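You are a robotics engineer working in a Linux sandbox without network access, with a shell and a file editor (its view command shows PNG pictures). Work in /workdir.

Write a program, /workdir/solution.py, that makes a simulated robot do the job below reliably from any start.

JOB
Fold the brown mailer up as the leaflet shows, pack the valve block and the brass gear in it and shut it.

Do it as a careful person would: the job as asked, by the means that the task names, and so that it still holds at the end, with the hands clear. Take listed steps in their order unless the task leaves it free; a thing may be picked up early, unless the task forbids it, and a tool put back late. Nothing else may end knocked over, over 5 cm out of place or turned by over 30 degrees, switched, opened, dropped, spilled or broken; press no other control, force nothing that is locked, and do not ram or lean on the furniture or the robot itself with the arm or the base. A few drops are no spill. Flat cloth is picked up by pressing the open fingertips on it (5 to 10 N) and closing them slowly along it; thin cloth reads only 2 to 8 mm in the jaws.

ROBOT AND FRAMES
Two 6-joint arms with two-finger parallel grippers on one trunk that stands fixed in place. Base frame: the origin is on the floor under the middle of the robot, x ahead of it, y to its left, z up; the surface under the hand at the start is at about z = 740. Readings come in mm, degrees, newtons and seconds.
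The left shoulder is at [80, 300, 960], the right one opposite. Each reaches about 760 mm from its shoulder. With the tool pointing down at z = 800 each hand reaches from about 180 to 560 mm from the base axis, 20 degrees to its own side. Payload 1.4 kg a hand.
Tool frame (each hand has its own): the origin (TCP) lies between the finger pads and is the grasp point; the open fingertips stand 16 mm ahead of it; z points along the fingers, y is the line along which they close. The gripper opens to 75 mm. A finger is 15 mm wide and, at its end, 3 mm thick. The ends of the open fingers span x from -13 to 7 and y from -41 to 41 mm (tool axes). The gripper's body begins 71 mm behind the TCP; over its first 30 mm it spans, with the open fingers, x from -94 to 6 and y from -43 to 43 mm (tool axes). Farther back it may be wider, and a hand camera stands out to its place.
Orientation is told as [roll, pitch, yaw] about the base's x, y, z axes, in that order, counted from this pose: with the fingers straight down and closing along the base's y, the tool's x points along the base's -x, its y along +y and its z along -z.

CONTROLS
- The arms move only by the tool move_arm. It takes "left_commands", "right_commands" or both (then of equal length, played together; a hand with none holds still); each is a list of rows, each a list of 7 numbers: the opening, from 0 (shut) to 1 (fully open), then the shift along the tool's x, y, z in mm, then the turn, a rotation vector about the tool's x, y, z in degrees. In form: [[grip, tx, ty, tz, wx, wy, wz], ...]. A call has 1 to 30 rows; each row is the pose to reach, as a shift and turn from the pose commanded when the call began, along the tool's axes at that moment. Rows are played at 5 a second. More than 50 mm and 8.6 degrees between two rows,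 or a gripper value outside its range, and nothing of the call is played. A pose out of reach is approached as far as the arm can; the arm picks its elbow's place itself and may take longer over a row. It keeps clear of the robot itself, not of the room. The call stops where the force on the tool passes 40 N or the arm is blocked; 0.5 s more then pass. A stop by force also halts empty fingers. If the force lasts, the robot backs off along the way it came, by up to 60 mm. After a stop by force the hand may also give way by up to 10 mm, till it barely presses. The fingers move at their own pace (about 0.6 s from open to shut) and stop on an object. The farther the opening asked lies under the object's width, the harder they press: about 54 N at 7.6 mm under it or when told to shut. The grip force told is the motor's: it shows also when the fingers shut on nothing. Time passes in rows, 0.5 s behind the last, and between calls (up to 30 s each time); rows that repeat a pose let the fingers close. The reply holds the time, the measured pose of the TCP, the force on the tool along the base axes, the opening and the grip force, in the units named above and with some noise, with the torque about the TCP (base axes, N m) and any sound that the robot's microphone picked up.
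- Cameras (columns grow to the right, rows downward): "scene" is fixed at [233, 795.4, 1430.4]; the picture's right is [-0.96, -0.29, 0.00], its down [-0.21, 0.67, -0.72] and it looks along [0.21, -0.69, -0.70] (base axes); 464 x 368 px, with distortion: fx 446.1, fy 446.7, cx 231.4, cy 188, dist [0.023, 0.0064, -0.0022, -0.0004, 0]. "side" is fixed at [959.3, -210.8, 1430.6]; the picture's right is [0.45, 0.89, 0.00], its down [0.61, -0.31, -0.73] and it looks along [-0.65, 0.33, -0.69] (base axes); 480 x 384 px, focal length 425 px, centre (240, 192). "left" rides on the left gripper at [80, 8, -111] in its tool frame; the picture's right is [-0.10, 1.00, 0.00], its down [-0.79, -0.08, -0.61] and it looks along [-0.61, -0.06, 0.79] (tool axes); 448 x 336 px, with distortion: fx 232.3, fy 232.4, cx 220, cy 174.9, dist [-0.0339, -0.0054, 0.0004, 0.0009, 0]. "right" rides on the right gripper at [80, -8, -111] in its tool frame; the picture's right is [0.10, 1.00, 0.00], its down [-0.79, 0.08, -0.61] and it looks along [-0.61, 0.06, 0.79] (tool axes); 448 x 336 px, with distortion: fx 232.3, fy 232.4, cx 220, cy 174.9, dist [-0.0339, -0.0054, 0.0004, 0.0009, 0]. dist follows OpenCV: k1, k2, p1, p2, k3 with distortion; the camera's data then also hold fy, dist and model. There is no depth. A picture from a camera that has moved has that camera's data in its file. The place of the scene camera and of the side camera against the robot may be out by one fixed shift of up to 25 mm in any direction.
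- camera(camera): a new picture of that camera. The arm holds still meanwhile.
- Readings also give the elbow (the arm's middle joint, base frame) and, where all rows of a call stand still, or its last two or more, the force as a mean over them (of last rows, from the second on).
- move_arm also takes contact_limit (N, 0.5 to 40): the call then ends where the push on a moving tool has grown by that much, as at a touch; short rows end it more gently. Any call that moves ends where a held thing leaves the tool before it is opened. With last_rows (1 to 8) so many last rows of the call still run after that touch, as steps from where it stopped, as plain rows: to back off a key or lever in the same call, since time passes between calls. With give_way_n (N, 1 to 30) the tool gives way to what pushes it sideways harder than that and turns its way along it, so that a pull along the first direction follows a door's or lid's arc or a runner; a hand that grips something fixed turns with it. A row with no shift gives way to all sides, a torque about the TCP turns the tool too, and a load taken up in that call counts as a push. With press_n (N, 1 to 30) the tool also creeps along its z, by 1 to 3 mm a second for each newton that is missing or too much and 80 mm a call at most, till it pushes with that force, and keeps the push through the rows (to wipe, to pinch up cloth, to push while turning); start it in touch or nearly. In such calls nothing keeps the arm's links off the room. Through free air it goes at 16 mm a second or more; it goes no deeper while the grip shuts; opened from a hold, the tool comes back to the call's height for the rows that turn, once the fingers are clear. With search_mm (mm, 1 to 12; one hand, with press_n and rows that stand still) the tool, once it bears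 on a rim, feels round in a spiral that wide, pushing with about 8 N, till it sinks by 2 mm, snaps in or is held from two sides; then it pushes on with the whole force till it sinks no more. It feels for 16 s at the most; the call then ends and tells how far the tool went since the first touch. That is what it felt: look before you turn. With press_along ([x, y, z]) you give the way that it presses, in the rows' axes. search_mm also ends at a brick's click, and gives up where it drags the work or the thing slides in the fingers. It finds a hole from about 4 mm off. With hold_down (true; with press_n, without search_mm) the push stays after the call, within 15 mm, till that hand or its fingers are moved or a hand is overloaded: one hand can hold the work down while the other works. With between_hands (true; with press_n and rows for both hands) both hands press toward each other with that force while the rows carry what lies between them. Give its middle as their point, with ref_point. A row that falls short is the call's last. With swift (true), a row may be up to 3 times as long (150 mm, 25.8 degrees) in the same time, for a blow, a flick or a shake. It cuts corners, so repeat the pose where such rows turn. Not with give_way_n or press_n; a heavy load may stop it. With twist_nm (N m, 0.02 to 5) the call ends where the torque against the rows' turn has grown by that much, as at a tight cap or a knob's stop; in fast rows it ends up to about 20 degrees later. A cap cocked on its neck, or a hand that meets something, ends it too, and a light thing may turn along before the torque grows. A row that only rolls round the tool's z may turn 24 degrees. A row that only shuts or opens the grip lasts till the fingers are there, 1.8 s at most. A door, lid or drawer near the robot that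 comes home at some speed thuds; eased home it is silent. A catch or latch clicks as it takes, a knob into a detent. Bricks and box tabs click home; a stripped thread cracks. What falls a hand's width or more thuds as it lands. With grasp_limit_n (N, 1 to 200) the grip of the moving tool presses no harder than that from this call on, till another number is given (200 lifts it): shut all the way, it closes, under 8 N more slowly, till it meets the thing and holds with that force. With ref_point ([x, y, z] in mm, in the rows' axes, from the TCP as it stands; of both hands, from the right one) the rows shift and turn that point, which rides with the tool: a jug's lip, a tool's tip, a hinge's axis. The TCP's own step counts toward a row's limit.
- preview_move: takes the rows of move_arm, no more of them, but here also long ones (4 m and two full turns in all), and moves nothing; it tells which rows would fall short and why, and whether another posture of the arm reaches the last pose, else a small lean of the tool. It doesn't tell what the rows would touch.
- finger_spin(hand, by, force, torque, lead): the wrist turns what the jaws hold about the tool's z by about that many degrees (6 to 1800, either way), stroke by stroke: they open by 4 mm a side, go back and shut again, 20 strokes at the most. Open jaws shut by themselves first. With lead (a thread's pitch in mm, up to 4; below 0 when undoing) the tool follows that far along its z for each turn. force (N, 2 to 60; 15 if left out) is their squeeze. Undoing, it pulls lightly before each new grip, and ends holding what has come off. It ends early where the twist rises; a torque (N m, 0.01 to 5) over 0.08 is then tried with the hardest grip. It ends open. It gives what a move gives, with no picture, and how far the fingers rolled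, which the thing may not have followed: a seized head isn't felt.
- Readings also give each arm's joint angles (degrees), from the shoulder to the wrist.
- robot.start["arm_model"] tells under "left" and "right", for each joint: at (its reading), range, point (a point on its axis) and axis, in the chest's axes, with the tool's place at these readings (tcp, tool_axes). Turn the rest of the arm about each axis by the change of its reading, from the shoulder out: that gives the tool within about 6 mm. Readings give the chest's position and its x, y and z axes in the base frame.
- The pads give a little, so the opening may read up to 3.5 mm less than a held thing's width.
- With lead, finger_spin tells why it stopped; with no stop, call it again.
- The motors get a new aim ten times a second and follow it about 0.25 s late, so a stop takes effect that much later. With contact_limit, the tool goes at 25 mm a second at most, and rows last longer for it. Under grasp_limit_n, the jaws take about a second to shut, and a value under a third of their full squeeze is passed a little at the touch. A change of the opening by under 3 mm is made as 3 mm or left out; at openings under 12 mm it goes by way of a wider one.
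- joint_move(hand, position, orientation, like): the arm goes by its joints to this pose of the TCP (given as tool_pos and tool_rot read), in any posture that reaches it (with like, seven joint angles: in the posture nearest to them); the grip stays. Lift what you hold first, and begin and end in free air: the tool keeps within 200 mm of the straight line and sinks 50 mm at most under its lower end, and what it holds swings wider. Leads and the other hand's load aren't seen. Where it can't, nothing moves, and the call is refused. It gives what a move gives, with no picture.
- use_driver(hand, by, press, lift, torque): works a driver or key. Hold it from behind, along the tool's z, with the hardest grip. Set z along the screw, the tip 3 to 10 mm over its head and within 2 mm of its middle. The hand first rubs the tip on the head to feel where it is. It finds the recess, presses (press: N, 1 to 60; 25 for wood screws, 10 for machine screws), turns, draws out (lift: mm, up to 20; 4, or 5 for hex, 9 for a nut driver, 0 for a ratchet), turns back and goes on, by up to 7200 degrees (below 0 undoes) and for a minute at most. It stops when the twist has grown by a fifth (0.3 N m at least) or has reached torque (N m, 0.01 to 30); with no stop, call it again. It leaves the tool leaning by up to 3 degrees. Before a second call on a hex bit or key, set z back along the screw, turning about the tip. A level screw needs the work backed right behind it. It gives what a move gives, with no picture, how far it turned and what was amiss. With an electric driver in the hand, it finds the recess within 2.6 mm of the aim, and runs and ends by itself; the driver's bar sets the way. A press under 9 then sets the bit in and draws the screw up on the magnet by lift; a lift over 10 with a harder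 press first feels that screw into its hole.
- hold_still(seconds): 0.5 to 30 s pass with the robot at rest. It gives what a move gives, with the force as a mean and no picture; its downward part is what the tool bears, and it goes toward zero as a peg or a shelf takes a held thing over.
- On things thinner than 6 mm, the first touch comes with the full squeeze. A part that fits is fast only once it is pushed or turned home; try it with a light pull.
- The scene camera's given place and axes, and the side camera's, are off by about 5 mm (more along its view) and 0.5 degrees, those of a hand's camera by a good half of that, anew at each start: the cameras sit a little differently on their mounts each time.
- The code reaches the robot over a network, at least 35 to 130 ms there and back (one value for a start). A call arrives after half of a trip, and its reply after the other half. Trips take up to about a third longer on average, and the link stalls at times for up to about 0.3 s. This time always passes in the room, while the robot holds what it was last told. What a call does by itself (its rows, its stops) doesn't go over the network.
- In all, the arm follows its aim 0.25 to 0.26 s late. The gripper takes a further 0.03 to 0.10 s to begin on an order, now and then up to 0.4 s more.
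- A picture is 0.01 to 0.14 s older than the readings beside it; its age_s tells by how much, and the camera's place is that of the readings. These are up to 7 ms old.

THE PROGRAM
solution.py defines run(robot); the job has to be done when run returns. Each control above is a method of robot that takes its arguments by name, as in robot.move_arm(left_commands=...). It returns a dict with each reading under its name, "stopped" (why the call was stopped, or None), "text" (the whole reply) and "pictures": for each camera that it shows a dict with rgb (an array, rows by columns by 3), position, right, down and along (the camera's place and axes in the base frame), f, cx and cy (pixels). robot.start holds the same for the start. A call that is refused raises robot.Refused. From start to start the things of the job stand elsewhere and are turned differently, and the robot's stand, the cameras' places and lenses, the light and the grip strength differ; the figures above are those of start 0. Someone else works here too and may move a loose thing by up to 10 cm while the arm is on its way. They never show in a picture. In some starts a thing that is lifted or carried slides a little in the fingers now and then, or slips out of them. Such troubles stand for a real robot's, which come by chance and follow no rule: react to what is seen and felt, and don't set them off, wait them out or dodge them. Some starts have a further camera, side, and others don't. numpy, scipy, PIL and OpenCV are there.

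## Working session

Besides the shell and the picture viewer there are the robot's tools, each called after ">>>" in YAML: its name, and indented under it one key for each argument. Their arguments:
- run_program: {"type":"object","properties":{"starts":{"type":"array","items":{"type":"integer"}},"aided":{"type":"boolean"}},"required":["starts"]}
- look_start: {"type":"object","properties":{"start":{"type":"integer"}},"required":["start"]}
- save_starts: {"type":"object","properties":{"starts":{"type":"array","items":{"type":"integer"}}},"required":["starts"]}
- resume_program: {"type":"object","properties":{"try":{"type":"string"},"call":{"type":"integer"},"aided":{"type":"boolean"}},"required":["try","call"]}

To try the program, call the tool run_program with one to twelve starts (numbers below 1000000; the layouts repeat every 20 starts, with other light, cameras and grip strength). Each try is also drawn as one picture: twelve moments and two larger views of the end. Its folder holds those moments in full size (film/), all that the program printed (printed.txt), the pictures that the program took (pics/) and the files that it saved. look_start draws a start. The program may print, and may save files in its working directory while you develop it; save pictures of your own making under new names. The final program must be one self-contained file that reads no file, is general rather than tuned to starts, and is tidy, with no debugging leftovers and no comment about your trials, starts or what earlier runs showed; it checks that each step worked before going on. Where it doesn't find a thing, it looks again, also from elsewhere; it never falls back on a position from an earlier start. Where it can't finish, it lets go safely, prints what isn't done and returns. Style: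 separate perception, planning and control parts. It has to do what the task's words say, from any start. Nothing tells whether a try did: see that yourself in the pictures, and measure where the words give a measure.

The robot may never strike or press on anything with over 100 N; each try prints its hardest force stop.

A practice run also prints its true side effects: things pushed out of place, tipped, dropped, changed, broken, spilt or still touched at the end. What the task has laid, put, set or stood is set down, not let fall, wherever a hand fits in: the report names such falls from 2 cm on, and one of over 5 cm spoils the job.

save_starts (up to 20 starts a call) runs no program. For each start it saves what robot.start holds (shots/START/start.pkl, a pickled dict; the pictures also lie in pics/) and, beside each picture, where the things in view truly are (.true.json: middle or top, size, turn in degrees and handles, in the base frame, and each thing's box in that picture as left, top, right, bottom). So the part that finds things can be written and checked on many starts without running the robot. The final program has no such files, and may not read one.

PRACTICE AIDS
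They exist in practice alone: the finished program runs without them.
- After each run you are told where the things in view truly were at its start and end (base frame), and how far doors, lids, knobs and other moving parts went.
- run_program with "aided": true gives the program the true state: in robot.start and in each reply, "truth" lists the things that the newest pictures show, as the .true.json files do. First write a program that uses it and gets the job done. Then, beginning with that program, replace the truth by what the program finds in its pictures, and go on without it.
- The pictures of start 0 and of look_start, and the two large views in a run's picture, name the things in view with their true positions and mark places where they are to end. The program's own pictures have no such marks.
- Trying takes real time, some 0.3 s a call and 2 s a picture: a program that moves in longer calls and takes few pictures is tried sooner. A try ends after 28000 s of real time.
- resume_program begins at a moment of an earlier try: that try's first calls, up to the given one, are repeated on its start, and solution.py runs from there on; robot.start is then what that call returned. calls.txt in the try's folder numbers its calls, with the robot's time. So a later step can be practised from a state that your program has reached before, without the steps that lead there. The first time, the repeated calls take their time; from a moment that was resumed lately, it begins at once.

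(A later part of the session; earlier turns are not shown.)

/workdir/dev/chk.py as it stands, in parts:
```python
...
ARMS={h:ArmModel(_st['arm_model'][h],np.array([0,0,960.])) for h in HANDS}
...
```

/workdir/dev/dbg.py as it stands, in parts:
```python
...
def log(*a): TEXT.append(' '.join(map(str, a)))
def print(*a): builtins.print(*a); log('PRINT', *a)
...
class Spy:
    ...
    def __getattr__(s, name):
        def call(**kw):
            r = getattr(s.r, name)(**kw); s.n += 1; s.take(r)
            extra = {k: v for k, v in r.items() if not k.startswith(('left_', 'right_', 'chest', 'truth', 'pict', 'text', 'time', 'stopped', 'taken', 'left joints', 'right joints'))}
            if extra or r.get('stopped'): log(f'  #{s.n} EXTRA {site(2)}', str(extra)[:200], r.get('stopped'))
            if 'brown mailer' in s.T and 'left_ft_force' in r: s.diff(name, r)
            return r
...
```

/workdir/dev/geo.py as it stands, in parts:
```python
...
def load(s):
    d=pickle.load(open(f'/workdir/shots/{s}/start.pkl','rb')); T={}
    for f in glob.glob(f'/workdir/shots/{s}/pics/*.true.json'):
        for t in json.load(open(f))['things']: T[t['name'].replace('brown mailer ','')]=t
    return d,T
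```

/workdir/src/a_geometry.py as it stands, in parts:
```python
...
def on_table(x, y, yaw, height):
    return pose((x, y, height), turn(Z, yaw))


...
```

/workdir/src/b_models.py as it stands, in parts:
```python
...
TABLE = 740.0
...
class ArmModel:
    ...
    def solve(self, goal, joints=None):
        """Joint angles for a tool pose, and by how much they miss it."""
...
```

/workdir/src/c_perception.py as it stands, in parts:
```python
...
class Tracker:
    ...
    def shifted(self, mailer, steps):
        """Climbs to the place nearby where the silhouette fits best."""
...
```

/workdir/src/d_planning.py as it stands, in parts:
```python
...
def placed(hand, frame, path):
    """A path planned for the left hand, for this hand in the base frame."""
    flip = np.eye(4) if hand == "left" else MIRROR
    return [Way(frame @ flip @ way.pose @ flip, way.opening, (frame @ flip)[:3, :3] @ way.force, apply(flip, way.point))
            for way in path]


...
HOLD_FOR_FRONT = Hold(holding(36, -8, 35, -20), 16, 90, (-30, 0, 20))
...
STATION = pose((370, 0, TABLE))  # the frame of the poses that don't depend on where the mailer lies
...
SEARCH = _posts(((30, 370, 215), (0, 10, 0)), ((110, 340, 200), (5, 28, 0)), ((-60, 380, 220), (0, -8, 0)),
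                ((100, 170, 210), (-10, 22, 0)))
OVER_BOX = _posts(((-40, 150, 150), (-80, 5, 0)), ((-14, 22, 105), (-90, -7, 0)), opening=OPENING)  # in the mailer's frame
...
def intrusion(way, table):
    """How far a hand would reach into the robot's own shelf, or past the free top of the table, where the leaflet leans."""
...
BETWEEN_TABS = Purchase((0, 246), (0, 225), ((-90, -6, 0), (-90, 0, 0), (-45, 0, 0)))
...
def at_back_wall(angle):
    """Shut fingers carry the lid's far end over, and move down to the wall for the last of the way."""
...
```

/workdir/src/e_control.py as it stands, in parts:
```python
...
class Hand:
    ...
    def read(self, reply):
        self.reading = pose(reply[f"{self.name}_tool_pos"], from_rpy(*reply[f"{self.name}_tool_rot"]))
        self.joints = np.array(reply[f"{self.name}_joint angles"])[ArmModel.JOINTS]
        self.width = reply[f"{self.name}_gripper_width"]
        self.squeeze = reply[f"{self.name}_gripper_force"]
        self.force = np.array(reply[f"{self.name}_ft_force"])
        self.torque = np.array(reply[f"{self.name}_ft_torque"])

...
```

```bash
cd /workdir
f(){ grep -v '^  ~' runs/085_start$1/log.txt | grep -v SIGHT | sed 's/ lfe=[-0-9?]*//; s/ rfe=[-0-9?]*//; s/(the readings.*//' | cut -c1-170; }; f 0 | tail -8; tail -12 runs/085_start0/trace.txt | cut -c1-230; echo; f 19 | sed -n '/=== 3/,$p'
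```

```text
#117 t=228 SEE3 335.2 14.4 y-0.6 t0 B=40 lbe=28 | err [-0.4  0.9  0. ]  a=0.56 3s
=== 3 front wall call 117 t=228
#133 t=257 SEE4 363.3 -2.3 y0.3 t0 B=40? lbe=28 | err [-0.3 -0.3  0.1]  a=0.63 1s
  #138 EXTRA act:1861>lift_edge:1401 {'left hand out of reach, approached as far as the arm can': 'row 9 (row 9: the arm would meet the other arm; short by 4.0 mm and 1.0
PRINT raising the front wall: row 9 (row 9: the arm would meet the other arm; short by 4.0 mm and 1.0 degrees)
  #150 EXTRA see:1683>look_from:1639 {'right hand out of reach, approached as far as the arm can': 'row 15 (row 15: joint 4 at its end (1 is at the shoulder); short by 3.
PRINT STOPPED 3 row 15 (row 15: joint 4 at its end (1 is at the shoulder); short by 3.0 mm and 3.0 degrees)
PRINT 332.6 -6.4 y-0.3 t0 F=28? B=37? lbe=28
139 back_off:1373 l at=-48,27,59 err=-0.0,-0.0,-0.0 ff=0,0,0 P=11,-4,-4 F=12 w=75 >> 
140 back_off:1373 l at=-56,44,136 err=23.9,-14.3,4.9 ff=0,0,0 P=0,-0,2 F=2 w=75 >> x=357 y=-1 F=28
141 back_off:1373 l at=-56,44,136 err=22.2,-12.2,5.0 ff=0,0,0 P=0,-0,1 F=1 w=75 >> 
142 rest:1331 l at=-49,301,184 err=23.6,-10.0,-1.3 ff=0,0,0 P=3,-0,1 F=3 w=0 >> 
143 back_off:1373 r at=21,4,-1 err=-14.7,0.9,1.3 ff=0,0,0 P=-6,1,-17 F=18 w=0 >> x=339 y=1
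144 back_off:1373 r at=44,-35,62 err=-22.9,-10.0,-13.9 ff=0,0,0 P=-0,-0,3 F=3 w=0 >> x=333 y=-6
145 back_off:1373 r at=44,-35,138 err=-15.5,-2.9,-15.8 ff=0,0,0 P=-2,-0,2 F=2 w=0
146 rest:1331 r at=-54,-295,184 err=-11.7,2.1,23.6 ff=0,0,0 P=-3,-1,-1 F=3 w=0
147 look_from:1639 l at=25,222,199 err=17.5,-8.3,9.8 ff=0,0,0 P=-0,-1,-1 F=1 w=0 | r at=22,-217,199 err=-10.2,2.2,7.0 ff=0,0,0 P=3,1,1 F=4 w=0
150 look_from:1639 l at=-35,263,189 err=19.0,-6.8,0.5 ff=0,0,0 P=-3,2,-1 F=4 w=0 | r at=-38,-257,189 err=-8.8,3.1,16.5 ff=0,0,0 P=-3,-1,-1 F=3 w=0
151 rest:1331 l at=-49,301,184 err=-1.2,1.7,0.9 ff=0,0,0 P=-2,1,-0 F=2 w=0
152 rest:1331 r at=-54,-295,184 err=-2.7,-3.0,2.0 ff=0,0,0 P=-2,-0,-1 F=3 w=0

=== 3 front wall call 117 t=227
#133 t=257 SEE4 369.7 19.0 y-1.5 t0 B=41? lbe=26 | err [-0.4  0.5  0.4]  a=0.61 1s
#146 t=279 SEE5 412.0 -1.0 y0.6 t0 B=41? lbe=26 | err [-0.3 -0.4  0.1] B:35/41 a=0.59 1s
  #151 EXTRA act:1861>lift_edge:1401 {'left hand out of reach, approached as far as the arm can': 'row 16 (row 16: the arm would meet the other arm; short by 5.0 mm and 2
PRINT raising the front wall: row 16 (row 16: the arm would meet the other arm; short by 5.0 mm and 2.0 degrees)
  #153 EXTRA attempt:1704>back_off:1373 {'left hand out of reach, approached as far as the arm can': 'row 1 (row 1: the arm would meet the other arm; short by 4.0 mm and 
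  #154 EXTRA attempt:1704>back_off:1373 {'left hand out of reach, approached as far as the arm can': 'row 1 (row 1: the arm would meet the other arm; short by 19.0 mm and
#168 t=324 SEE6 407.4 -6.6 y0.8 t0 F=42? B=35? lbe=26 | err [-0.6 -0.   0. ]  a=0.57 4s
  #170 EXTRA act:1855>hold:1344 {'stops so far': '1, the hardest at 44 N'} stopped in row 6 (right hand): the force on the tool passed its limit at 44 N 
PRINT raising the front wall: stopped in row 6 (right hand): the force on the tool passed its limit at 44 N 
  #171 EXTRA attempt:1704>back_off:1373 {'stops so far': '1, the hardest at 44 N'} None
  #172 EXTRA attempt:1704>back_off:1373 {'stops so far': '1, the hardest at 44 N'} None
  #173 EXTRA attempt:1704>back_off:1373 {'stops so far': '1, the hardest at 44 N'} None
  #174 EXTRA back_off:1376>rest:1331 {'stops so far': '1, the hardest at 44 N'} None
  #175 EXTRA see:1683>look_from:1639 {'stops so far': '1, the hardest at 44 N'} None
  #178 EXTRA see:1683>look_from:1639 {'stops so far': '1, the hardest at 44 N'} None
  #181 EXTRA look_from:1641>rest:1331 {'stops so far': '1, the hardest at 44 N'} None
  #183 EXTRA truth:2091>wait:2009 {'stops so far': '1, the hardest at 44 N'} None
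#183 t=347 SEE7 402.6 -1.6 y0.3 t0 F=42? B=35? lbe=26 | err [ 0.  -0.4 -0.1]  a=0.59 1s
  #184 EXTRA act:1855>hold:1343 {'stops so far': '1, the hardest at 44 N'} None
  #185 EXTRA act:1855>hold:1344 {'stops so far': '1, the hardest at 44 N'} None
  #186 EXTRA act:1858>push_front_wall:1424 {'stops so far': '1, the hardest at 44 N'} None
  #187 EXTRA act:1858>push_front_wall:1425 {'stops so far': '1, the hardest at 44 N'} None
  #188 EXTRA act:1858>push_front_wall:1427 {'stops so far': '1, the hardest at 44 N'} None
  #189 EXTRA act:1858>push_front_wall:1427 {'stops so far': '1, the hardest at 44 N'} None
  #190 EXTRA act:1858>push_front_wall:1427 {'stops so far': '1, the hardest at 44 N'} None
  #191 EXTRA act:1858>push_front_wall:1427 {'stops so far': '1, the hardest at 44 N'} None
  #192 EXTRA act:1858>push_front_wall:1427 {'stops so far': '1, the hardest at 44 N'} None
  #193 EXTRA act:1858>push_front_wall:1427 {'stops so far': '1, the hardest at 44 N'} None
  #194 EXTRA act:1858>push_front_wall:1427 {'stops so far': '1, the hardest at 44 N'} None
  #195 EXTRA act:1858>push_front_wall:1427 {'stops so far': '1, the hardest at 44 N'} None
  #196 EXTRA act:1858>push_front_wall:1430 {'stops so far': '1, the hardest at 44 N'} None
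  #197 EXTRA act:1858>push_front_wall:1431 {'stops so far': '1, the hardest at 44 N'} None
  #198 EXTRA see:1682>rest:1331 {'stops so far': '1, the hardest at 44 N'} None
  #199 EXTRA see:1683>look_from:1639 {'stops so far': '1, the hardest at 44 N'} None
  #201 EXTRA see:1683>look_from:1639 {'stops so far': '1, the hardest at 44 N'} None
  #203 EXTRA look_from:1641>rest:1331 {'stops so far': '1, the hardest at 44 N'} None
  #205 EXTRA truth:2091>wait:2009 {'stops so far': '1, the hardest at 44 N'} None
#205 t=389 SEE8 401.8 1.6 y0.1 t0 F=90 B=35 lbe=26 | err [-0.3  1.2  0.1]  a=0.67 5s
=== 4 back wall upright call 205 t=389
  #206 EXTRA free_hands:1358>let_go:1350 {'stops so far': '1, the hardest at 44 N'} None
  #207 EXTRA free_hands:1358>let_go:1351 {'stops so far': '1, the hardest at 44 N'} None
  #208 EXTRA free_hands:1359>rest:1331 {'stops so far': '1, the hardest at 44 N'} None
  #209 EXTRA slide_box:1391>hold_front_wall:1555 {'stops so far': '1, the hardest at 44 N'} None
  #210 EXTRA slide_box:1391>hold_front_wall:1556 {'stops so far': '1, the hardest at 44 N'} None
  #211 EXTRA act:1824>slide_box:1392 {'stops so far': '1, the hardest at 44 N'} None
  #212 EXTRA slide_box:1394>let_go:1353 {'stops so far': '1, the hardest at 44 N'} None
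  #213 EXTRA slide_box:1394>let_go:1354 {'stops so far': '1, the hardest at 44 N'} None
  #214 EXTRA see:1682>rest:1331 {'stops so far': '1, the hardest at 44 N'} None
  #215 EXTRA see:1683>look_from:1639 {'stops so far': '1, the hardest at 44 N'} None
  #218 EXTRA see:1683>look_from:1639 {'stops so far': '1, the hardest at 44 N'} None
  #221 EXTRA look_from:1641>rest:1331 {'stops so far': '1, the hardest at 44 N'} None
  #223 EXTRA truth:2091>wait:2009 {'stops so far': '1, the hardest at 44 N'} None
#223 t=419 SEE9 357.6 4.0 y-0.9 t0 F=89? B=34? lbe=26 | err [-0.4  0.3  0.2]  a=0.59 1s
  #224 EXTRA act:1868>hold:1343 {'stops so far': '1, the hardest at 44 N'} None
  #225 EXTRA act:1868>hold:1344 {'stops so far': '2, the hardest at 44 N'} stopped in row 6 (right hand): the force on the tool passed its limit at 41 N 
PRINT raising the back wall: stopped in row 6 (right hand): the force on the tool passed its limit at 41 N 
  #226 EXTRA attempt:1704>back_off:1373 {'stops so far': '2, the hardest at 44 N'} None
  #227 EXTRA attempt:1704>back_off:1373 {'stops so far': '2, the hardest at 44 N'} None
  #228 EXTRA attempt:1704>back_off:1373 {'stops so far': '2, the hardest at 44 N'} None
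  #229 EXTRA back_off:1376>rest:1331 {'stops so far': '2, the hardest at 44 N'} None
  #230 EXTRA see:1683>look_from:1639 {'stops so far': '2, the hardest at 44 N'} None
  #233 EXTRA see:1683>look_from:1639 {'stops so far': '2, the hardest at 44 N'} None
  #236 EXTRA look_from:1641>rest:1331 {'stops so far': '2, the hardest at 44 N'} None
  #238 EXTRA truth:2091>wait:2009 {'stops so far': '2, the hardest at 44 N'} None
#238 t=442 SEE10 358.8 6.2 y-1.1 t0 F=89? B=34? lbe=26 | err [-0.5  0.3  0.2]  a=0.58 1s
  #239 EXTRA act:1868>hold:1343 {'stops so far': '2, the hardest at 44 N'} None
  #240 EXTRA act:1868>hold:1344 {'stops so far': '2, the hardest at 44 N'} None
  #241 EXTRA act:1870>push_lid:1415 {'stops so far': '2, the hardest at 44 N'} None
  #242 EXTRA act:1870>push_lid:1416 {'stops so far': '2, the hardest at 44 N'} None
  #243 EXTRA act:1870>push_lid:1416 {'stops so far': '2, the hardest at 44 N'} None
  #244 EXTRA act:1870>push_lid:1417 {'stops so far': '2, the hardest at 44 N'} None
  #245 EXTRA act:1870>push_lid:1417 {'stops so far': '2, the hardest at 44 N'} None
  #246 EXTRA act:1870>push_lid:1418 {'stops so far': '2, the hardest at 44 N'} None
  #247 EXTRA see:1682>rest:1331 {'stops so far': '2, the hardest at 44 N'} None
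  #248 EXTRA see:1683>look_from:1639 {'stops so far': '2, the hardest at 44 N'} None
  #250 EXTRA see:1683>look_from:1639 {'stops so far': '2, the hardest at 44 N'} None
  #252 EXTRA look_from:1641>rest:1331 {'stops so far': '2, the hardest at 44 N'} None
  #254 EXTRA truth:2091>wait:2009 {'stops so far': '2, the hardest at 44 N'} None
#254 t=493 SEE11 358.8 6.8 y-1.1 t0 F=89 B=58 lbe=20? | err [-1.4  1.3  0. ]  a=0.62 6s
=== 5 left ears call 254 t=493
  #255 EXTRA free_hands:1358>let_go:1350 {'stops so far': '2, the hardest at 44 N'} None
  #256 EXTRA free_hands:1358>let_go:1351 {'stops so far': '2, the hardest at 44 N'} None
  #257 EXTRA free_hands:1359>rest:1331 {'stops so far': '2, the hardest at 44 N'} None
  #258 EXTRA act:1877>hold:1343 {'stops so far': '2, the hardest at 44 N'} None
  #259 EXTRA act:1877>hold:1344 {'stops so far': '2, the hardest at 44 N'} None
  #260 EXTRA act:1879>fold_ear:1446 {'stops so far': '2, the hardest at 44 N'} None
  #261 EXTRA act:1879>fold_ear:1447 {'stops so far': '2, the hardest at 44 N'} None
  #262 EXTRA act:1879>fold_ear:1448 {'stops so far': '2, the hardest at 44 N'} None
  #263 EXTRA act:1879>fold_ear:1449 {'stops so far': '2, the hardest at 44 N'} None
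  #264 EXTRA see:1682>rest:1331 {'stops so far': '2, the hardest at 44 N'} None
  #265 EXTRA see:1683>look_from:1639 {'stops so far': '2, the hardest at 44 N'} None
  #267 EXTRA see:1683>look_from:1639 {'stops so far': '2, the hardest at 44 N'} None
  #269 EXTRA look_from:1641>rest:1331 {'stops so far': '2, the hardest at 44 N'} None
  #271 EXTRA truth:2091>wait:2009 {'stops so far': '2, the hardest at 44 N'} None
#271 t=535 SEE12 358.6 7.0 y-0.9 t0 F=89 B=41 lbe=78 | err [-0.7  2.3 -0.2] B:37/41 L:7/1 a=0.70 6s
  #272 EXTRA act:1879>fold_ear:1446 {'stops so far': '2, the hardest at 44 N'} None
  #273 EXTRA act:1879>fold_ear:1447 {'stops so far': '2, the hardest at 44 N'} None
  #274 EXTRA act:1879>fold_ear:1447 {'stops so far': '2, the hardest at 44 N'} None
  #275 EXTRA act:1879>fold_ear:1448 {'stops so far': '2, the hardest at 44 N'} None
  #276 EXTRA act:1879>fold_ear:1449 {'stops so far': '2, the hardest at 44 N'} None
  #277 EXTRA see:1682>rest:1331 {'stops so far': '2, the hardest at 44 N'} None
  #278 EXTRA see:1683>look_from:1639 {'stops so far': '2, the hardest at 44 N'} None
  #280 EXTRA see:1683>look_from:1639 {'stops so far': '2, the hardest at 44 N'} None
  #282 EXTRA look_from:1641>rest:1331 {'stops so far': '2, the hardest at 44 N'} None
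  #284 EXTRA truth:2091>wait:2009 {'stops so far': '2, the hardest at 44 N'} None
#284 t=570 SEE13 358.6 7.2 y-0.9 t0 F=80 B=41 lbe=78 | err [0.6 2.8 0.2] L:6/0 a=0.63 7s
=== 6 right ears call 284 t=570
  #285 EXTRA free_hands:1358>let_go:1350 {'stops so far': '2, the hardest at 44 N'} None
  #286 EXTRA free_hands:1358>let_go:1351 {'stops so far': '2, the hardest at 44 N'} None
  #287 EXTRA free_hands:1359>rest:1331 {'stops so far': '2, the hardest at 44 N'} None
  #288 EXTRA act:1877>hold:1343 {'stops so far': '2, the hardest at 44 N'} None
  #289 EXTRA act:1877>hold:1344 {'stops so far': '2, the hardest at 44 N'} None
  #290 EXTRA act:1879>fold_ear:1446 {'stops so far': '2, the hardest at 44 N'} None
  #291 EXTRA act:1879>fold_ear:1447 {'stops so far': '2, the hardest at 44 N'} None
  #292 EXTRA act:1879>fold_ear:1448 {'stops so far': '2, the hardest at 44 N'} None
  #293 EXTRA act:1879>fold_ear:1449 {'stops so far': '2, the hardest at 44 N'} None
  #294 EXTRA see:1682>rest:1331 {'stops so far': '2, the hardest at 44 N'} None
  #295 EXTRA see:1683>look_from:1639 {'stops so far': '2, the hardest at 44 N'} None
  #297 EXTRA see:1683>look_from:1639 {'stops so far': '2, the hardest at 44 N'} None
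  #299 EXTRA look_from:1641>rest:1331 {'stops so far': '2, the hardest at 44 N'} None
  #301 EXTRA truth:2091>wait:2009 {'stops so far': '2, the hardest at 44 N'} None
#301 t=614 SEE14 359.4 7.6 y-0.8 t0 F=80 B=43 lbe=78 rbe=90 | err [ 0.5 -1.7 -0. ] L:5/0 a=0.71 7s
  #302 EXTRA act:1879>fold_ear:1446 {'stops so far': '2, the hardest at 44 N'} None
  #303 EXTRA act:1879>fold_ear:1447 {'stops so far': '2, the hardest at 44 N'} None
  #304 EXTRA act:1879>fold_ear:1447 {'stops so far': '2, the hardest at 44 N'} None
  #305 EXTRA act:1879>fold_ear:1448 {'stops so far': '2, the hardest at 44 N'} None
  #306 EXTRA act:1879>fold_ear:1449 {'stops so far': '2, the hardest at 44 N'} None
  #307 EXTRA see:1682>rest:1331 {'stops so far': '2, the hardest at 44 N'} None
  #308 EXTRA see:1683>look_from:1639 {'stops so far': '2, the hardest at 44 N'} None
  #310 EXTRA see:1683>look_from:1639 {'stops so far': '2, the hardest at 44 N'} None
  #312 EXTRA look_from:1641>rest:1331 {'stops so far': '2, the hardest at 44 N'} None
  #314 EXTRA truth:2091>wait:2009 {'stops so far': '2, the hardest at 44 N'} None
#314 t=648 SEE15 359.4 7.6 y-0.8 t0 F=72 B=43 lbe=78 rbe=90 | err [ 0.  -2.5  0. ] lbe:82/78 a=0.68 6s
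=== 7 front wall upright call 314 t=648
  #315 EXTRA act:1889>nudge_front_wall:1435 {'stops so far': '2, the hardest at 44 N'} None
  #316 EXTRA act:1889>nudge_front_wall:1436 {'stops so far': '2, the hardest at 44 N'} None
  #317 EXTRA act:1889>nudge_front_wall:1437 {'stops so far': '2, the hardest at 44 N'} None
  #318 EXTRA see:1682>rest:1331 {'stops so far': '2, the hardest at 44 N'} None
  #319 EXTRA see:1683>look_from:1639 {'stops so far': '2, the hardest at 44 N'} None
  #321 EXTRA see:1683>look_from:1639 {'stops so far': '2, the hardest at 44 N'} None
  #323 EXTRA look_from:1641>rest:1331 {'stops so far': '2, the hardest at 44 N'} None
  #325 EXTRA truth:2091>wait:2009 {'stops so far': '2, the hardest at 44 N'} None
#325 t=673 SEE16 359.4 7.6 y-0.8 t0 F=90 B=43 lbe=78 rbe=90 | err [-0.8 -2.5  0.3]  a=0.68 3s
=== 8 left side call 325 t=673
  #326 EXTRA free_hands:1358>let_go:1350 {'stops so far': '2, the hardest at 44 N'} None
  #327 EXTRA free_hands:1358>let_go:1351 {'stops so far': '2, the hardest at 44 N'} None
  #328 EXTRA free_hands:1359>rest:1331 {'stops so far': '2, the hardest at 44 N'} None
  #329 EXTRA act:1909>hold:1343 {'stops so far': '2, the hardest at 44 N'} None
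  #330 EXTRA act:1909>hold:1344 {'stops so far': '2, the hardest at 44 N'} None
  #331 EXTRA act:1911>lift_edge:1400 {'stops so far': '2, the hardest at 44 N'} None
  #332 EXTRA act:1911>lift_edge:1401 {'stops so far': '2, the hardest at 44 N'} None
  #333 EXTRA act:1911>lift_edge:1401 {'stops so far': '2, the hardest at 44 N'} None
  #334 EXTRA act:1911>lift_edge:1402 {'stops so far': '2, the hardest at 44 N'} None
  #335 EXTRA act:1911>lift_edge:1403 {'stops so far': '2, the hardest at 44 N'} None
  #336 EXTRA see:1682>rest:1331 {'stops so far': '2, the hardest at 44 N'} None
  #337 EXTRA see:1683>look_from:1639 {'stops so far': '2, the hardest at 44 N'} None
  #339 EXTRA see:1683>look_from:1639 {'stops so far': '2, the hardest at 44 N'} None
  #341 EXTRA look_from:1641>rest:1331 {'stops so far': '2, the hardest at 44 N'} None
  #343 EXTRA truth:2091>wait:2009 {'stops so far': '2, the hardest at 44 N'} None
#343 t=718 SEE17 359.6 8.0 y-0.9 t0 F=90 B=43 lbe=78 lo=18 lr=6? rbe=90 | err [0.  1.9 0.1] B:39/43 L:7/0 rbe:97/90 a=0.61 5s
  #344 EXTRA free_hands:1358>let_go:1350 {'stops so far': '2, the hardest at 44 N'} None
  #345 EXTRA free_hands:1358>let_go:1351 {'stops so far': '2, the hardest at 44 N'} None
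  #346 EXTRA free_hands:1359>rest:1331 {'stops so far': '2, the hardest at 44 N'} None
  #347 EXTRA act:1915>hold_back_wall:1456 {'stops so far': '2, the hardest at 44 N'} None
  #348 EXTRA act:1915>hold_back_wall:1457 {'stops so far': '2, the hardest at 44 N'} None
  #349 EXTRA act:1915>hold_back_wall:1458 {'stops so far': '2, the hardest at 44 N'} None
  #350 EXTRA hold_back_wall:1459>turn_back_wall:1462 {'stops so far': '2, the hardest at 44 N'} None
  #351 EXTRA act:1916>raise_side:1472 {'stops so far': '2, the hardest at 44 N'} None
  #352 EXTRA act:1916>raise_side:1473 {'stops so far': '2, the hardest at 44 N'} None
  #353 EXTRA act:1918>turn_back_wall:1462 {'stops so far': '2, the hardest at 44 N'} None
  #354 EXTRA act:1919>roll_side:1481 {'stops so far': '2, the hardest at 44 N'} None
  #355 EXTRA act:1919>roll_side:1481 {'stops so far': '2, the hardest at 44 N'} None
  #356 EXTRA act:1919>roll_side:1481 {'stops so far': '2, the hardest at 44 N'} None
  #357 EXTRA act:1919>roll_side:1481 {'stops so far': '2, the hardest at 44 N'} None
  #358 EXTRA act:1921>seat_side:1487 {'stops so far': '2, the hardest at 44 N'} None
  #359 EXTRA act:1921>seat_side:1490 {'stops so far': '2, the hardest at 44 N'} None
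  #360 EXTRA act:1921>seat_side:1491 {'heard': 'click, click', 'stops so far': '2, the hardest at 44 N'} None
  #361 EXTRA act:1921>seat_side:1493 {'stops so far': '2, the hardest at 44 N'} None
  #362 EXTRA act:1921>seat_side:1493 {'stops so far': '2, the hardest at 44 N'} None
  #363 EXTRA act:1921>seat_side:1493 {'stops so far': '2, the hardest at 44 N'} None
  #364 EXTRA act:1921>seat_side:1493 {'stops so far': '2, the hardest at 44 N'} None
  #365 EXTRA act:1921>seat_side:1496 {'stops so far': '2, the hardest at 44 N'} None
  #366 EXTRA act:1921>seat_side:1497 {'stops so far': '2, the hardest at 44 N'} None
  #367 EXTRA attempt:1701>act:1923 {'stops so far': '2, the hardest at 44 N'} None
  #368 EXTRA free_hands:1358>let_go:1353 {'stops so far': '2, the hardest at 44 N'} None
  #369 EXTRA free_hands:1358>let_go:1354 {'stops so far': '2, the hardest at 44 N'} None
  #370 EXTRA free_hands:1359>rest:1331 {'stops so far': '2, the hardest at 44 N'} None
  #371 EXTRA see:1683>look_from:1639 {'stops so far': '2, the hardest at 44 N'} None
  #374 EXTRA see:1683>look_from:1639 {'stops so far': '2, the hardest at 44 N'} None
  #377 EXTRA look_from:1641>rest:1331 {'stops so far': '2, the hardest at 44 N'} None
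  #379 EXTRA truth:2091>wait:2009 {'stops so far': '2, the hardest at 44 N'} None
#379 t=808 SEE18 355.4 6.0 y-0.9 t0 F=90? B=89? lbe=90 lo=90 lr=86 li=94 rbe=90 | err [ 0.4 -0.3 -0.4] B:83/89 L:9/-1 lbe:72/90 lr:75/86 li:116/94 a=0.49 22s
=== 9 right side call 379 t=808
  #380 EXTRA act:1905>hold_box:1900 {'stops so far': '2, the hardest at 44 N'} None
  #381 EXTRA hold_box:1901>hold_side:1502 {'stops so far': '2, the hardest at 44 N'} None
  #382 EXTRA act:1911>lift_edge:1400 {'stops so far': '2, the hardest at 44 N'} None
  #383 EXTRA act:1911>lift_edge:1401 {'stops so far': '2, the hardest at 44 N'} None
  #384 EXTRA act:1911>lift_edge:1401 {'stops so far': '2, the hardest at 44 N'} None
  #385 EXTRA act:1911>lift_edge:1402 {'stops so far': '2, the hardest at 44 N'} None
  #386 EXTRA act:1911>lift_edge:1403 {'stops so far': '2, the hardest at 44 N'} None
  #387 EXTRA see:1682>rest:1331 {'stops so far': '2, the hardest at 44 N'} None
  #388 EXTRA see:1683>look_from:1639 {'stops so far': '2, the hardest at 44 N'} None
  #390 EXTRA see:1683>look_from:1639 {'stops so far': '2, the hardest at 44 N'} None
  #392 EXTRA look_from:1641>rest:1331 {'stops so far': '2, the hardest at 44 N'} None
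  #394 EXTRA truth:2091>wait:2009 {'stops so far': '2, the hardest at 44 N'} None
#394 t=852 SEE19 351.4 9.0 y-1.6 t0 F=91 B=89 lbe=90 lo=90 lr=86 li=94 rbe=90 ro=14? | err [-1.1 -0.5  0.6] B:84/89 L:7/-1 lbe:73/90 lr:70/86 li:113/94 ro:18/14 rr:-6/1 a
  #395 EXTRA act:1916>raise_side:1472 {'stops so far': '2, the hardest at 44 N'} None
  #396 EXTRA act:1916>raise_side:1473 {'stops so far': '2, the hardest at 44 N'} None
  #397 EXTRA act:1919>roll_side:1481 {'stops so far': '2, the hardest at 44 N'} None
  #398 EXTRA act:1919>roll_side:1481 {'stops so far': '2, the hardest at 44 N'} None
  #399 EXTRA act:1919>roll_side:1481 {'right hand out of reach, approached as far as the arm can': "row 2 (row 2: the arm would meet the robot's body; short by 4.0 mm and
PRINT locking the right side: row 2 (row 2: the arm would meet the robot's body; short by 4.0 mm and 2.0 degrees)
  #400 EXTRA attempt:1704>back_off:1373 {'stops so far': '2, the hardest at 44 N'} None
  #401 EXTRA attempt:1704>back_off:1373 {'right hand out of reach, approached as far as the arm can': "row 1 (row 1: the arm would meet the robot's body; short by 19.0 mm
  #402 EXTRA attempt:1704>back_off:1373 {'right hand out of reach, approached as far as the arm can': "row 1 (row 1: the arm would meet the robot's body; short by 20.0 mm
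  #403 EXTRA back_off:1376>rest:1331 {'right hand out of reach, approached as far as the arm can': "row 1 (row 1: the arm would meet the robot's body; short by 21.0 mm an
PRINT STOPPED 9 row 1 (row 1: the arm would meet the robot's body; short by 21.0 mm and 5.0 degrees)
  #404 EXTRA main:2142>back_off:1373 {'stops so far': '2, the hardest at 44 N'} None
  #405 EXTRA main:2142>back_off:1373 {'right hand out of reach, approached as far as the arm can': "row 1 (row 1: the arm would meet the robot's body; short by 19.0 mm an
  #406 EXTRA main:2142>back_off:1373 {'right hand out of reach, approached as far as the arm can': "row 1 (row 1: the arm would meet the robot's body; short by 18.0 mm an
  #407 EXTRA back_off:1376>rest:1331 {'stops so far': '2, the hardest at 44 N'} None
  #408 EXTRA main:2142>back_off:1373 {'stops so far': '2, the hardest at 44 N'} None
  #409 EXTRA main:2142>back_off:1373 {'stops so far': '2, the hardest at 44 N'} None
  #410 EXTRA back_off:1376>rest:1331 {'stops so far': '2, the hardest at 44 N'} None
  #412 EXTRA truth:2091>wait:2009 {'stops so far': '2, the hardest at 44 N'} None
PRINT 350.6 9.0 y-2.0 t0 F=91? B=89? lbe=90 lo=90 lr=86 li=93 rbe=90 ro=47 rr=49 ri=10
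```

```bash
cd /workdir && cat > dev/lg.sh <<'E'
#!/bin/bash
# dev/lg.sh RUN_startN [from-step] [to-step]: concise log
sed -n "/=== ${2:-0} /,/=== ${3:-99} /p" /workdir/runs/$1/log.txt | grep -v "^  ~\|SIGHT\|{'stops so far[^}]*} None" | sed "s/ [lr][fb]e[=:][-0-9?/]*//g; s/(the readings.*//; s/ out of reach, approached as far as the arm can//; s/'stops so far[^}]*//; s/ a=/ /; s/the force on the tool passed its limit//" | cut -c1-${W:-150}
E
chmod +x dev/lg.sh; sed -i "s/'taken', /'taken', 'stops so far', /" dev/dbg.py; dev/lg.sh 085_start9 9 | head -14; dev/lg.sh 085_start13 14 | head -4; dev/lg.sh 085_start12 3 4 | grep EXTRA;  dev/lg.sh 085_start5 8 9; python3 -c "
exec(open('dev/chk.py').read())
a=ARMS['left'];print(a.range.T)
for w in [REST]+LOOKOUTS+SEARCH+OVER_BOX: print(a.solve(STATION@w.pose,a.middle)[0].round())"
```

```text
=== 9 right side call 416 t=919
#431 t=959 SEE21 395.0 3.6 y-7.6 t0 F=89 B=87 L=20 lo=90 lr=92 li=89 ro=15? | err [ 0.8 -2.4  0.2] lr:82/92 li:107/89 ro:19/15 rr:-4/1 0.63 3s
  #437 EXTRA act:1919>roll_side:1481 {} stopped in row 8 (right hand):  at 47 N 
PRINT locking the right side: stopped in row 8 (right hand):  at 47 N 
#454 t=1024 SEE22 408.6 18.8 y0.9 t0 F=89? B=90? L=19? lo=90 lr=89 li=90 ro=59 rr=54 ri=52 | err [ 0.4 -1.3  0.3] lr:84/89 li:107/90 rr:75/54 ri:31/52
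  #472 EXTRA act:1921>seat_side:1487 {'heard': 'click, click', } None
#493 t=1111 SEE23 432.0 15.7 y3.5 t0 L=20? rr=78 ri=101 | err [ 0.7  2.1 -0. ] lr:81/88 li:106/92 ri:117/101 0.61 11s
=== 10 gear call 493 t=1111
  #495 EXTRA slide_box:1391>hold_front_wall:1556 {'the left forearm leant on something, up to 8 N': '', } None
  #496 EXTRA act:1824>slide_box:1392 {'the left forearm leant on something, up to 9 N': '', } None
  #497 EXTRA slide_box:1394>let_go:1353 {'the left forearm leant on something, up to 4 N': '', } None
#508 t=1137 SEE24 370.8 -2.6 y-1.3 t0 L=24? rr=78 ri=101 | err [ 0.2  2.3 -0. ] lr:81/88 li:106/92 ri:117/101 0.58 1s
#535 t=1176 SEE25 393.4 118.8 y2.6 t0 L=26 rr=77 ri=102? | err [0.2 1.6 0.1] lr:80/88 li:107/92 ri:125/102 0.58 2s
  #536 EXTRA _logged_peek:2112>look_into_box:1789 {'right hand': 'row 11 (row 11: joint 4 at its end (1 is at the shoulder); short by 5.0 mm and 1.0 d
=== 14 lid call 588 t=1264
#604 t=1306 SEE29 372.6 0.0 y-1.3 t0 L=2? T=37? | err [-0.8  1.8 -0.2] li:66/89 rr:68/88 ri:125/91 0.58 12s
#620 t=1348 SEE30 366.6 2.0 y0.2 t0 L=2? T=38? | err [-0.7  2.2 -0.2] li:67/89 rr:68/88 ri:126/91 0.63 12s
#636 t=1385 SEE31 359.4 5.4 y2.6 t0 L=2? T=38? | err [-0.5  2.  -0.3] li:66/89 rr:68/88 ri:126/91 0.59 8s
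  #203 EXTRA act:1855>hold:1343 {'right hand': 'row 11 (row 11: joint 4 at its end (1 is at the shoulder); short by 7.0 mm and 0.0 degrees)'} None
  #205 EXTRA attempt:1704>back_off:1373 {'right hand': 'row 1 (row 1: joint 4 at its end (1 is at the shoulder); short by 10.0 mm and 1.0 degrees)'} N
  #206 EXTRA attempt:1704>back_off:1373 {'right hand': 'row 1 (row 1: joint 4 at its end (1 is at the shoulder); short by 10.0 mm and 1.0 degrees)'} N
=== 8 left side call 289 t=615
#307 t=660 SEE15 364.2 2.2 y0.0 t0 F=92 B=41 lo=13 lr=10? | err [-0.8  3.1  0.2] L:5/1 0.63 4s
  #327 EXTRA act:1921>seat_side:1493 {'heard': 'click, click'} None
  #329 EXTRA act:1921>seat_side:1496 {} stopped in row 1 (left hand):  at 40 N 
PRINT locking the left side: stopped in row 1 (left hand):  at 40 N 
#344 t=743 SEE16 367.8 7.8 y-0.6 t0 F=91? B=91? lo=90 lr=92 li=88 | err [-0.9  0.1  0.3] lr:109/92 li:78/88 0.51 14s
=== 9 right side call 344 t=743
[[-148.  -88.    2.  -88.    2. -118.]
 [ 173.  118.  175.   88.  178.  118.]]
[  2.  -4. 117.  60.  83. -42.]
[ 15.  17.  90.  66.  89. -11.]
[  15.    9.  102.   81.   86. -107.]
[-11.  17.  90.  63.  88. -11.]
[-5. 17. 95. 39. 90. -0.]
[-14.  14.  95.  79.  92. -14.]
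[18. 24. 82. 52. 93.  7.]
[ 33.  14. 108.  54.  86. -47.]
[ 49.  47.  70.  68.  95. -41.]
```

```bash
cd /workdir && dev/lg.sh 085_start9 2 9 | grep -v === | cut -d'|' -f1 | cut -c1-80; grep '^  ~' runs/085_start9/log.txt | awk '{n=substr($1,2)+0} n>=380 && n<=440' | grep -v 'w=[0-9,]* $' | sed 's/ [lr][fb]e=[-0-9]*//g; s/:[0-9]* / /' | cut -c3-100; echo; for r in 13 7; do grep bend_tuck runs/085_start$r/trace.txt | head -5 | tail -4 | cut -d' ' -f4- | cut -c1-140; done
```

```text
#94 t=152 SEE0 291.7 -20.8 y4.5 t0  
#107 t=174 SEE1 292.1 -13.7 y2.9 t0  
#122 t=210 SEE2 293.6 -12.0 y2.0 t0 
#135 t=244 SEE3 295.2 -12.4 y0.6 t0 B=12 
#148 t=277 SEE4 295.8 -12.0 y0.0 t0 B=19 
#161 t=318 SEE5 295.8 -12.0 y0.0 t0 B=40 
#177 t=348 SEE6 358.3 1.0 y-0.3 t0 B=40? 
#192 t=384 SEE7 358.2 1.4 y-0.6 t0 F=42 B=36 
#212 t=422 SEE8 357.8 1.8 y-0.6 t0 F=91 B=36 
#230 t=453 SEE9 323.8 -1.2 y-0.6 t0 F=89? B=34? 
PRINT raising the back wall: there is no room for the hand
#245 t=488 SEE10 323.8 -1.2 y-0.6 t0 F=89? B=34? 
PRINT raising the back wall: there is no room for the hand
#260 t=521 SEE11 323.8 -1.2 y-0.6 t0 F=89? B=34? 
#276 t=573 SEE12 323.8 -0.8 y-0.6 t0 F=89 B=50 L=25 
#294 t=605 SEE13 364.6 -4.4 y-0.8 t0 F=90? B=48? L=25? 
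#308 t=643 SEE14 364.8 -4.2 y-0.7 t0 F=90 B=39 L=24 
#321 t=678 SEE15 364.8 -4.0 y-0.7 t0 F=80 B=39 L=24 
#338 t=722 SEE16 365.2 -4.2 y-0.7 t0 F=80 B=39 L=24 
#351 t=754 SEE17 365.4 -4.4 y-0.8 t0 F=73 B=39 L=24 
#362 t=778 SEE18 365.4 -4.4 y-0.8 t0 F=92 B=39 L=24 
#380 t=825 SEE19 365.4 -4.2 y-0.9 t0 F=92 B=39 L=24 lo=15 lr=10? 
  #399 EXTRA act:1921>seat_side:1493 {'heard': 'click, click'} None
#416 t=919 SEE20 378.8 3.3 y-7.0 t0 F=91? B=85? L=17? lo=90 lr=92 li=88 
~385 hold_back_wall F=2,6 w=0,40 tilt=4
~386 hold_back_wall F=3,5 w=0,2 y=0
~387 turn_back_wall F=2,20 w=0,2 x=366 yaw=-1 tilt=0 B=69
~389 raise_side F=3,18 w=23,2 lo=90 lr=18 li=6
~390 turn_back_wall F=2,25 w=23,2 B=83
~391 roll_side F=3,13 w=60,2 lr=71 li=13
~392 roll_side F=3,12 w=46,2 lo=86 lr=88 li=17
~393 roll_side F=5,15 w=46,2 li=27
~394 roll_side F=9,12 w=19,2 lo=89 li=73
~395 seat_side F=6,14 w=8,2 x=370 lr=73 li=108
~396 seat_side F=4,13 w=20,2 li=105
~398 seat_side F=24,10 w=9,3 lr=77
~399 seat_side F=30,10 w=9,3 lr=80 li=101
~402 seat_side F=18,12 w=20,3 lr=92 li=88
~404 act F=2,12 w=23,3 L=13
~405 let_go F=3,3 w=23,36 x=378 y=3 yaw=-7
~406 let_go F=3,2 w=23,36 L=17
~417 hold_box F=1,3 w=24,0 x=391 y=6 yaw=-13 B=87
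~418 hold_side F=14,2 w=9,0 yaw=-10 F=90 L=20
~420 lift_edge F=17,7 w=9,75 x=396 y=4 yaw=-7 ro=11 rr=6 ri=6
~421 lift_edge F=10,3 w=9,75 ro=39 rr=12 ri=12
~422 lift_edge F=10,3 w=9,75 ro=15 rr=1 ri=1
~433 raise_side F=22,26 w=9,21 x=403 y=14 yaw=-4 ro=49 rr=16 ri=26
~434 roll_side F=17,3 w=9,60 x=401 ro=62 rr=74 ri=39
~435 roll_side F=15,19 w=9,48 ro=72
~436 roll_side F=12,28 w=9,46 x=406 y=17 yaw=-3 ro=75 rr=58 ri=55
~437 roll_side F=9,7 w=9,52 x=411 y=20 yaw=0 ro=77 rr=51 ri=62
~438 back_off F=8,4 w=9,53 ro=75 rr=57
~439 back_off F=4,3 w=9,53 B=90 ri=52

at=57,25,215 err=0.7,-0.2,-1.6 ff=0,0,0 P=5,-2,-0 F=7 w=2
at=18,25,187 err=-0.5,2.8,-5.5 ff=2,0,-8 P=0,0,-9 F=9 w=2 >> y=0 L=2 T=71
at=16,25,168 err=3.3,3.3,8.4 ff=2,0,-6 P=3,-2,-9 F=10 w=23 >> L=5
at=24,25,199 err=3.2,-2.1,9.3 ff=0,0,0 P=0,0,1 F=2 w=34 >> L=2 T=38
at=56,25,215 err=-0.2,0.4,-3.1 ff=0,0,0 P=-1,0,-1 F=2 w=2 >> L=1
at=18,25,187 err=-1.0,2.4,-4.8 ff=2,0,-8 P=1,-1,-8 F=8 w=2 >> T=70
at=16,25,168 err=0.0,4.1,-2.7 ff=2,0,-6 P=1,-1,-7 F=7 w=22 >> L=5 T=102
at=24,25,199 err=2.0,-2.0,6.7 ff=0,0,0 P=1,0,2 F=3 w=34 >> L=2 T=51
```

```bash
cd /workdir && t(){ grep "$2" runs/085_start$1/trace.txt | tail -$3 | head -$4 | sed 's/ [a-z_]*:[0-9]* / /; s/ [lr][fb]e=[-0-9]*//g' | cut -c1-175; }; t 9 push_lid 6 5; echo; t 13 push_lid 6 4; echo; t 9 ear_root 10 3 | cut -d'|' -f1; t 13 ear_root 5 3 | cut -d'|' -f1; for s in 3 9 13 16 12 18 19 0 5 7; do echo -n "$s: "; grep -h 'survey err' runs/085_start$s/log.txt | cut -c12-44 | tr '\n' ' '; awk '/^===/{if(k)printf "%s:%d ",k,n; k=$2;n=0} / SEE/{n++} END{print k":"n}' runs/085_start$s/log.txt; done
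```

```text
263 l at=224,184,68 err=-1.8,-0.6,1.5 ff=0,0,0 P=4,1,-2 F=4 w=0 | r at=15,-151,6 err=-2.7,-4.0,-5.3 ff=0,0,-16 P=1,3,-21 F=21 w=0 >> 
264 l at=110,84,171 err=-1.0,-1.4,0.6 ff=-2,0,0 P=-5,-1,2 F=5 w=0 | r at=15,-151,6 err=-2.2,-4.1,-5.4 ff=2,-0,-16 P=2,5,-24 F=23 w=0 >> B=73 L=4
265 l at=1,64,105 err=-6.1,-0.0,0.3 ff=-3,0,-2 P=-3,1,-3 F=5 w=0 | r at=15,-151,6 err=-1.8,-4.2,-5.2 ff=2,-0,-16 P=2,3,-20 F=19 w=0 >> L=55
266 l at=145,84,156 err=0.4,-0.4,1.1 ff=0,0,0 P=4,-1,-2 F=4 w=0 | r at=15,-151,6 err=-2.7,-3.8,-5.3 ff=0,0,-16 P=0,4,-23 F=23 w=0 >> B=50 L=25
267 l at=159,84,148 err=0.6,-0.8,1.6 ff=0,0,0 P=5,-0,-2 F=4 w=0 | r at=15,-151,6 err=-2.7,-3.8,-5.3 ff=0,0,-16 P=0,4,-24 F=23 w=0 >> 

296 l at=223,184,71 err=-4.8,-0.3,-0.5 ff=0,0,0 P=4,2,-3 F=4 w=0 | r at=15,-151,5 err=-2.4,-4.0,-5.0 ff=0,0,-16 P=-0,6,-25 F=27 w=0 >> 
297 l at=108,84,171 err=-2.9,-0.6,-1.3 ff=-2,0,0 P=-4,1,2 F=4 w=0 | r at=15,-151,5 err=-1.4,-3.8,-4.5 ff=2,-0,-16 P=1,3,-22 F=22 w=0 >> B=74
298 l at=1,64,105 err=-8.2,0.8,-4.4 ff=-3,0,-2 P=-3,1,-1 F=4 w=0 | r at=15,-151,5 err=-1.3,-3.6,-4.7 ff=2,-0,-16 P=4,5,-25 F=26 w=0 >> L=7
299 l at=145,84,156 err=-2.0,-0.2,-2.3 ff=0,0,0 P=4,-1,-1 F=4 w=0 | r at=15,-151,5 err=-2.7,-3.4,-4.7 ff=0,0,-16 P=-1,6,-23 F=23 w=0 >> B=63 L=2

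123 l at=95,165,50 err=-5.8,0.8,0.5 ff=0,0,0 P=0,0,-1 F=1 w=75 
124 l at=100,98,25 err=2.3,-7.3,6.8 ff=-3,-6,7 P=-6,-4,6 F=10 w=75 
125 l at=86,98,41 err=-8.4,-15.1,6.1 ff=-6,-6,5 P=-3,-0,4 F=4 w=75 
111 l at=95,165,50 err=-5.2,1.9,0.3 ff=0,0,0 P=0,-1,-2 F=2 w=75 
112 l at=100,98,25 err=-1.6,-5.0,2.5 ff=-3,-6,7 P=-5,-5,7 F=11 w=75 
113 l at=86,98,41 err=-3.8,-4.5,0.6 ff=-6,-6,5 P=-7,-5,6 F=10 w=75 
3: [ 0.1  0.7 -0.4] 128.0 586.0 (-51 1:0 2:9
9: [ 0.1 -0.7 -0. ] 128.0 602.0 (-65 1:0 2:6 3:3 4:4 5:3 6:2 7:1 8:2 9:3 10:2
13: [ 0.2  0.1 -0.2] 128.0 594.0 (-56 1:0 2:4 3:9 4:2 5:3 6:2 7:1 8:2 9:2 10:1 11:1 12:1 13:1 14:12
16: [ 0.7 -1.   0.3] 124.0 606.0 (-65 1:0 2:14
12: [-0.1 -0.1 -0.1] 272.0 750.0 (-56 1:0 2:4 3:6 4:2 5:2 6:3 7:1 8:2 9:2 10:2 11:1 12:1 13:1 14:4 15:0
18: [ 0.1 -0.1  0.2] 276.0 754.0 (-56 1:0 2:4 3:8 4:2 5:2 6:2 7:1 8:2 9:2 10:2 11:1 12:2 13:1 14:4 15:0
19: [ 0.1  0.  -0.1] 272.0 680.0 (-46 1:0 2:4 3:5 4:3 5:2 6:2 7:1 8:2 9:1
0: [-0.2 -0.6  0.2] 224.0 632.0 (-46 1:0 2:4 3:1
5: [-1.3 -0.8  0.3] 224.0 694.0 (-51 1:0 2:5 3:4 4:1 5:2 6:2 7:1 8:2 9:3 10:1 11:2 12:1 13:1 14:4 15:0
7: [-0.   1.1 -0. ] 176.0 654.0 (-65 1:0 2:4 3:3 4:1 5:3 6:2 7:1 8:2 9:2 10:1 11:1 12:1 13:1 14:3 15:0
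```

```bash
cd /workdir
for s in 13 18; do dev/lg.sh 085_start$s 3 4 | grep SEE | awk '{printf "%s,%s,%s ",$4,$5,$6}'; echo; done; grep slide_blank runs/085_start13/trace.txt | sed -n '5,6p;9p' | cut -d' ' -f3- | sed 's/ ff=0,0,0//g' | cut -c1-150; grep 'SEE4 ' runs/085_start9/log.txt | cut -c1-70
```

```text
360.3,6.0,y0.3 344.2,12.2,y0.0 349.3,9.7,y-0.3 353.0,11.0,y0.6 341.4,15.0,y0.2 346.3,12.0,y-0.3 349.7,12.7,y-0.3 348.6,13.4,y-0.3 348.4,13.6,y-0.3 
418.3,0.0,y0.3 404.6,4.4,y-0.3 418.0,6.0,y0.6 407.4,9.0,y0.2 402.6,9.6,y0.3 418.0,-1.3,y0.0 407.2,1.6,y-0.6 407.2,1.8,y-0.6 
l at=0,246,21 err=-0.4,-0.3,-1.5 P=0,0,-2 F=2 w=0 | r at=-0,-246,20 err=-2.2,-0.9,-0.7 P=0,1,-1 F=2 w=0
l at=73,218,11 err=-0.5,3.1,0.6 P=-2,2,1 F=4 w=0 | r at=63,-248,10 err=0.6,-2.5,-0.5 P=-2,-1,1 F=3 w=0 >> x=360 y=6
l at=18,221,11 err=-2.3,0.6,-0.7 P=-3,1,1 F=4 w=0 | r at=20,-246,10 err=1.4,-2.1,0.6 P=-3,-1,3 F=4 w=0 >> x=349 y=10
#148 t=277 SEE4 295.8 -12.0 y0.0 t0 B=19 lbe=53 | err [ 0.1  2.  -0. ]
```

```bash
cd /workdir && for s in 13 18 7; do echo $s; grep lift_edge:1401 runs/085_start$s/trace.txt | grep 'r at=36' | awk 'NR%2==1' | cut -d' ' -f4- | sed 's/ ff=[-0-9,]*//g; s/ F=[0-9]* w=[0-9]*//g; s/r at=36,8,[0-9]*//' | cut -c1-130; done
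```

```text
13
at=-110,24,34 err=50.9,-14.3,8.2 P=1,0,2 |  err=-19.2,-3.2,-7.2 P=-11,3,-23 >> x=347 y=12 yaw=0
at=-110,24,34 err=5.0,1.8,1.6 P=11,-0,0 |  err=-10.9,-6.2,-9.9 P=-11,6,-24 >> y=12 F=33
at=-110,24,34 err=19.1,0.3,1.8 P=8,-1,1 |  err=-10.7,-6.3,-9.1 P=-14,4,-24 >> F=51
18
at=-110,24,34 err=53.0,-14.7,9.4 P=1,1,3 |  err=-21.4,-0.4,-5.6 P=-12,3,-24 >> x=405 y=4
at=-110,24,34 err=52.0,-14.1,10.5 P=1,1,2 |  err=-19.8,-0.7,-6.8 P=-9,4,-23 >> x=408 y=9
at=-110,24,34 err=8.0,2.9,3.2 P=11,-2,0 |  err=-10.3,-2.4,-8.6 P=-14,4,-24 >> F=34
7
at=-110,24,34 err=6.4,3.5,2.0 P=11,-0,1 |  err=-10.6,-3.9,-8.4 P=-14,4,-22 >> F=33
```

```bash
cd /workdir && cat > dev/v2.py <<'E'
exec(open('/workdir/dev/chk.py').read())
class T: far=0
def need(ways,yaw=0): return max(intrusion(w,T) for w in placed('left',on_table(300,0,yaw,TABLE),ways))-300
for a in (7,11,16,22,28,40,55,70,85,95,105): print(a,[round(need([at_back_wall(a)],y)) for y in (-3.7,0,3.7)],end='; ')
e=at_back_wall(11); print('\nentry',[round(need([e.shifted((0,100,0))],y)) for y in (-3.7,0,3.7)])
E
python3 dev/v2.py; python3 - <<'E'
import json,glob
for k in (3,9,13,16,19,0):
    for f in glob.glob(f'/workdir/shots/{k}/pics/*.true.json'):
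        d=json.load(open(f)); d=d if isinstance(d,list) else d.get('things',d)
        t=[t for t in d if 'leaflet' in t['name']]
        if t: print(k,{a:t[0].get(a) for a in ('centre','size','yaw','tilt')}); break
E
sed -n 1,12p dev/dry.py | cut -c1-200
```

```text
7 [-24, -40, -55]; 11 [-24, -40, -55]; 16 [-25, -40, -54]; 22 [-25, -40, -54]; 28 [-26, -40, -53]; 40 [-27, -40, -52]; 55 [-30, -40, -49]; 70 [-33, -40, -47]; 85 [-36, -41, -44]; 95 [-38, -41, -43]; 105 [-40, -42, -45]; 
entry [-124, -140, -154]
exec(open('/workdir/dev/chk.py').read())
class FakeRobot:
    Refused=RuntimeError; start=_st
class FakeTable:
    near=200; far=678; sides=(-470,526)
    bears=Table.bears
class FakeBody(Body):
    job=None; quiet=False
    def __init__(s):
        Body.__init__(s,FakeRobot()); s.k=0; s.table=FakeTable()
        for h in HANDS: s[h].aim=placed(h,STATION,[REST])[0]; s[h].calibration.correction=lambda j:np.eye(4)
    def follow(s,paths,step=10.,spin=5.,**o):
```

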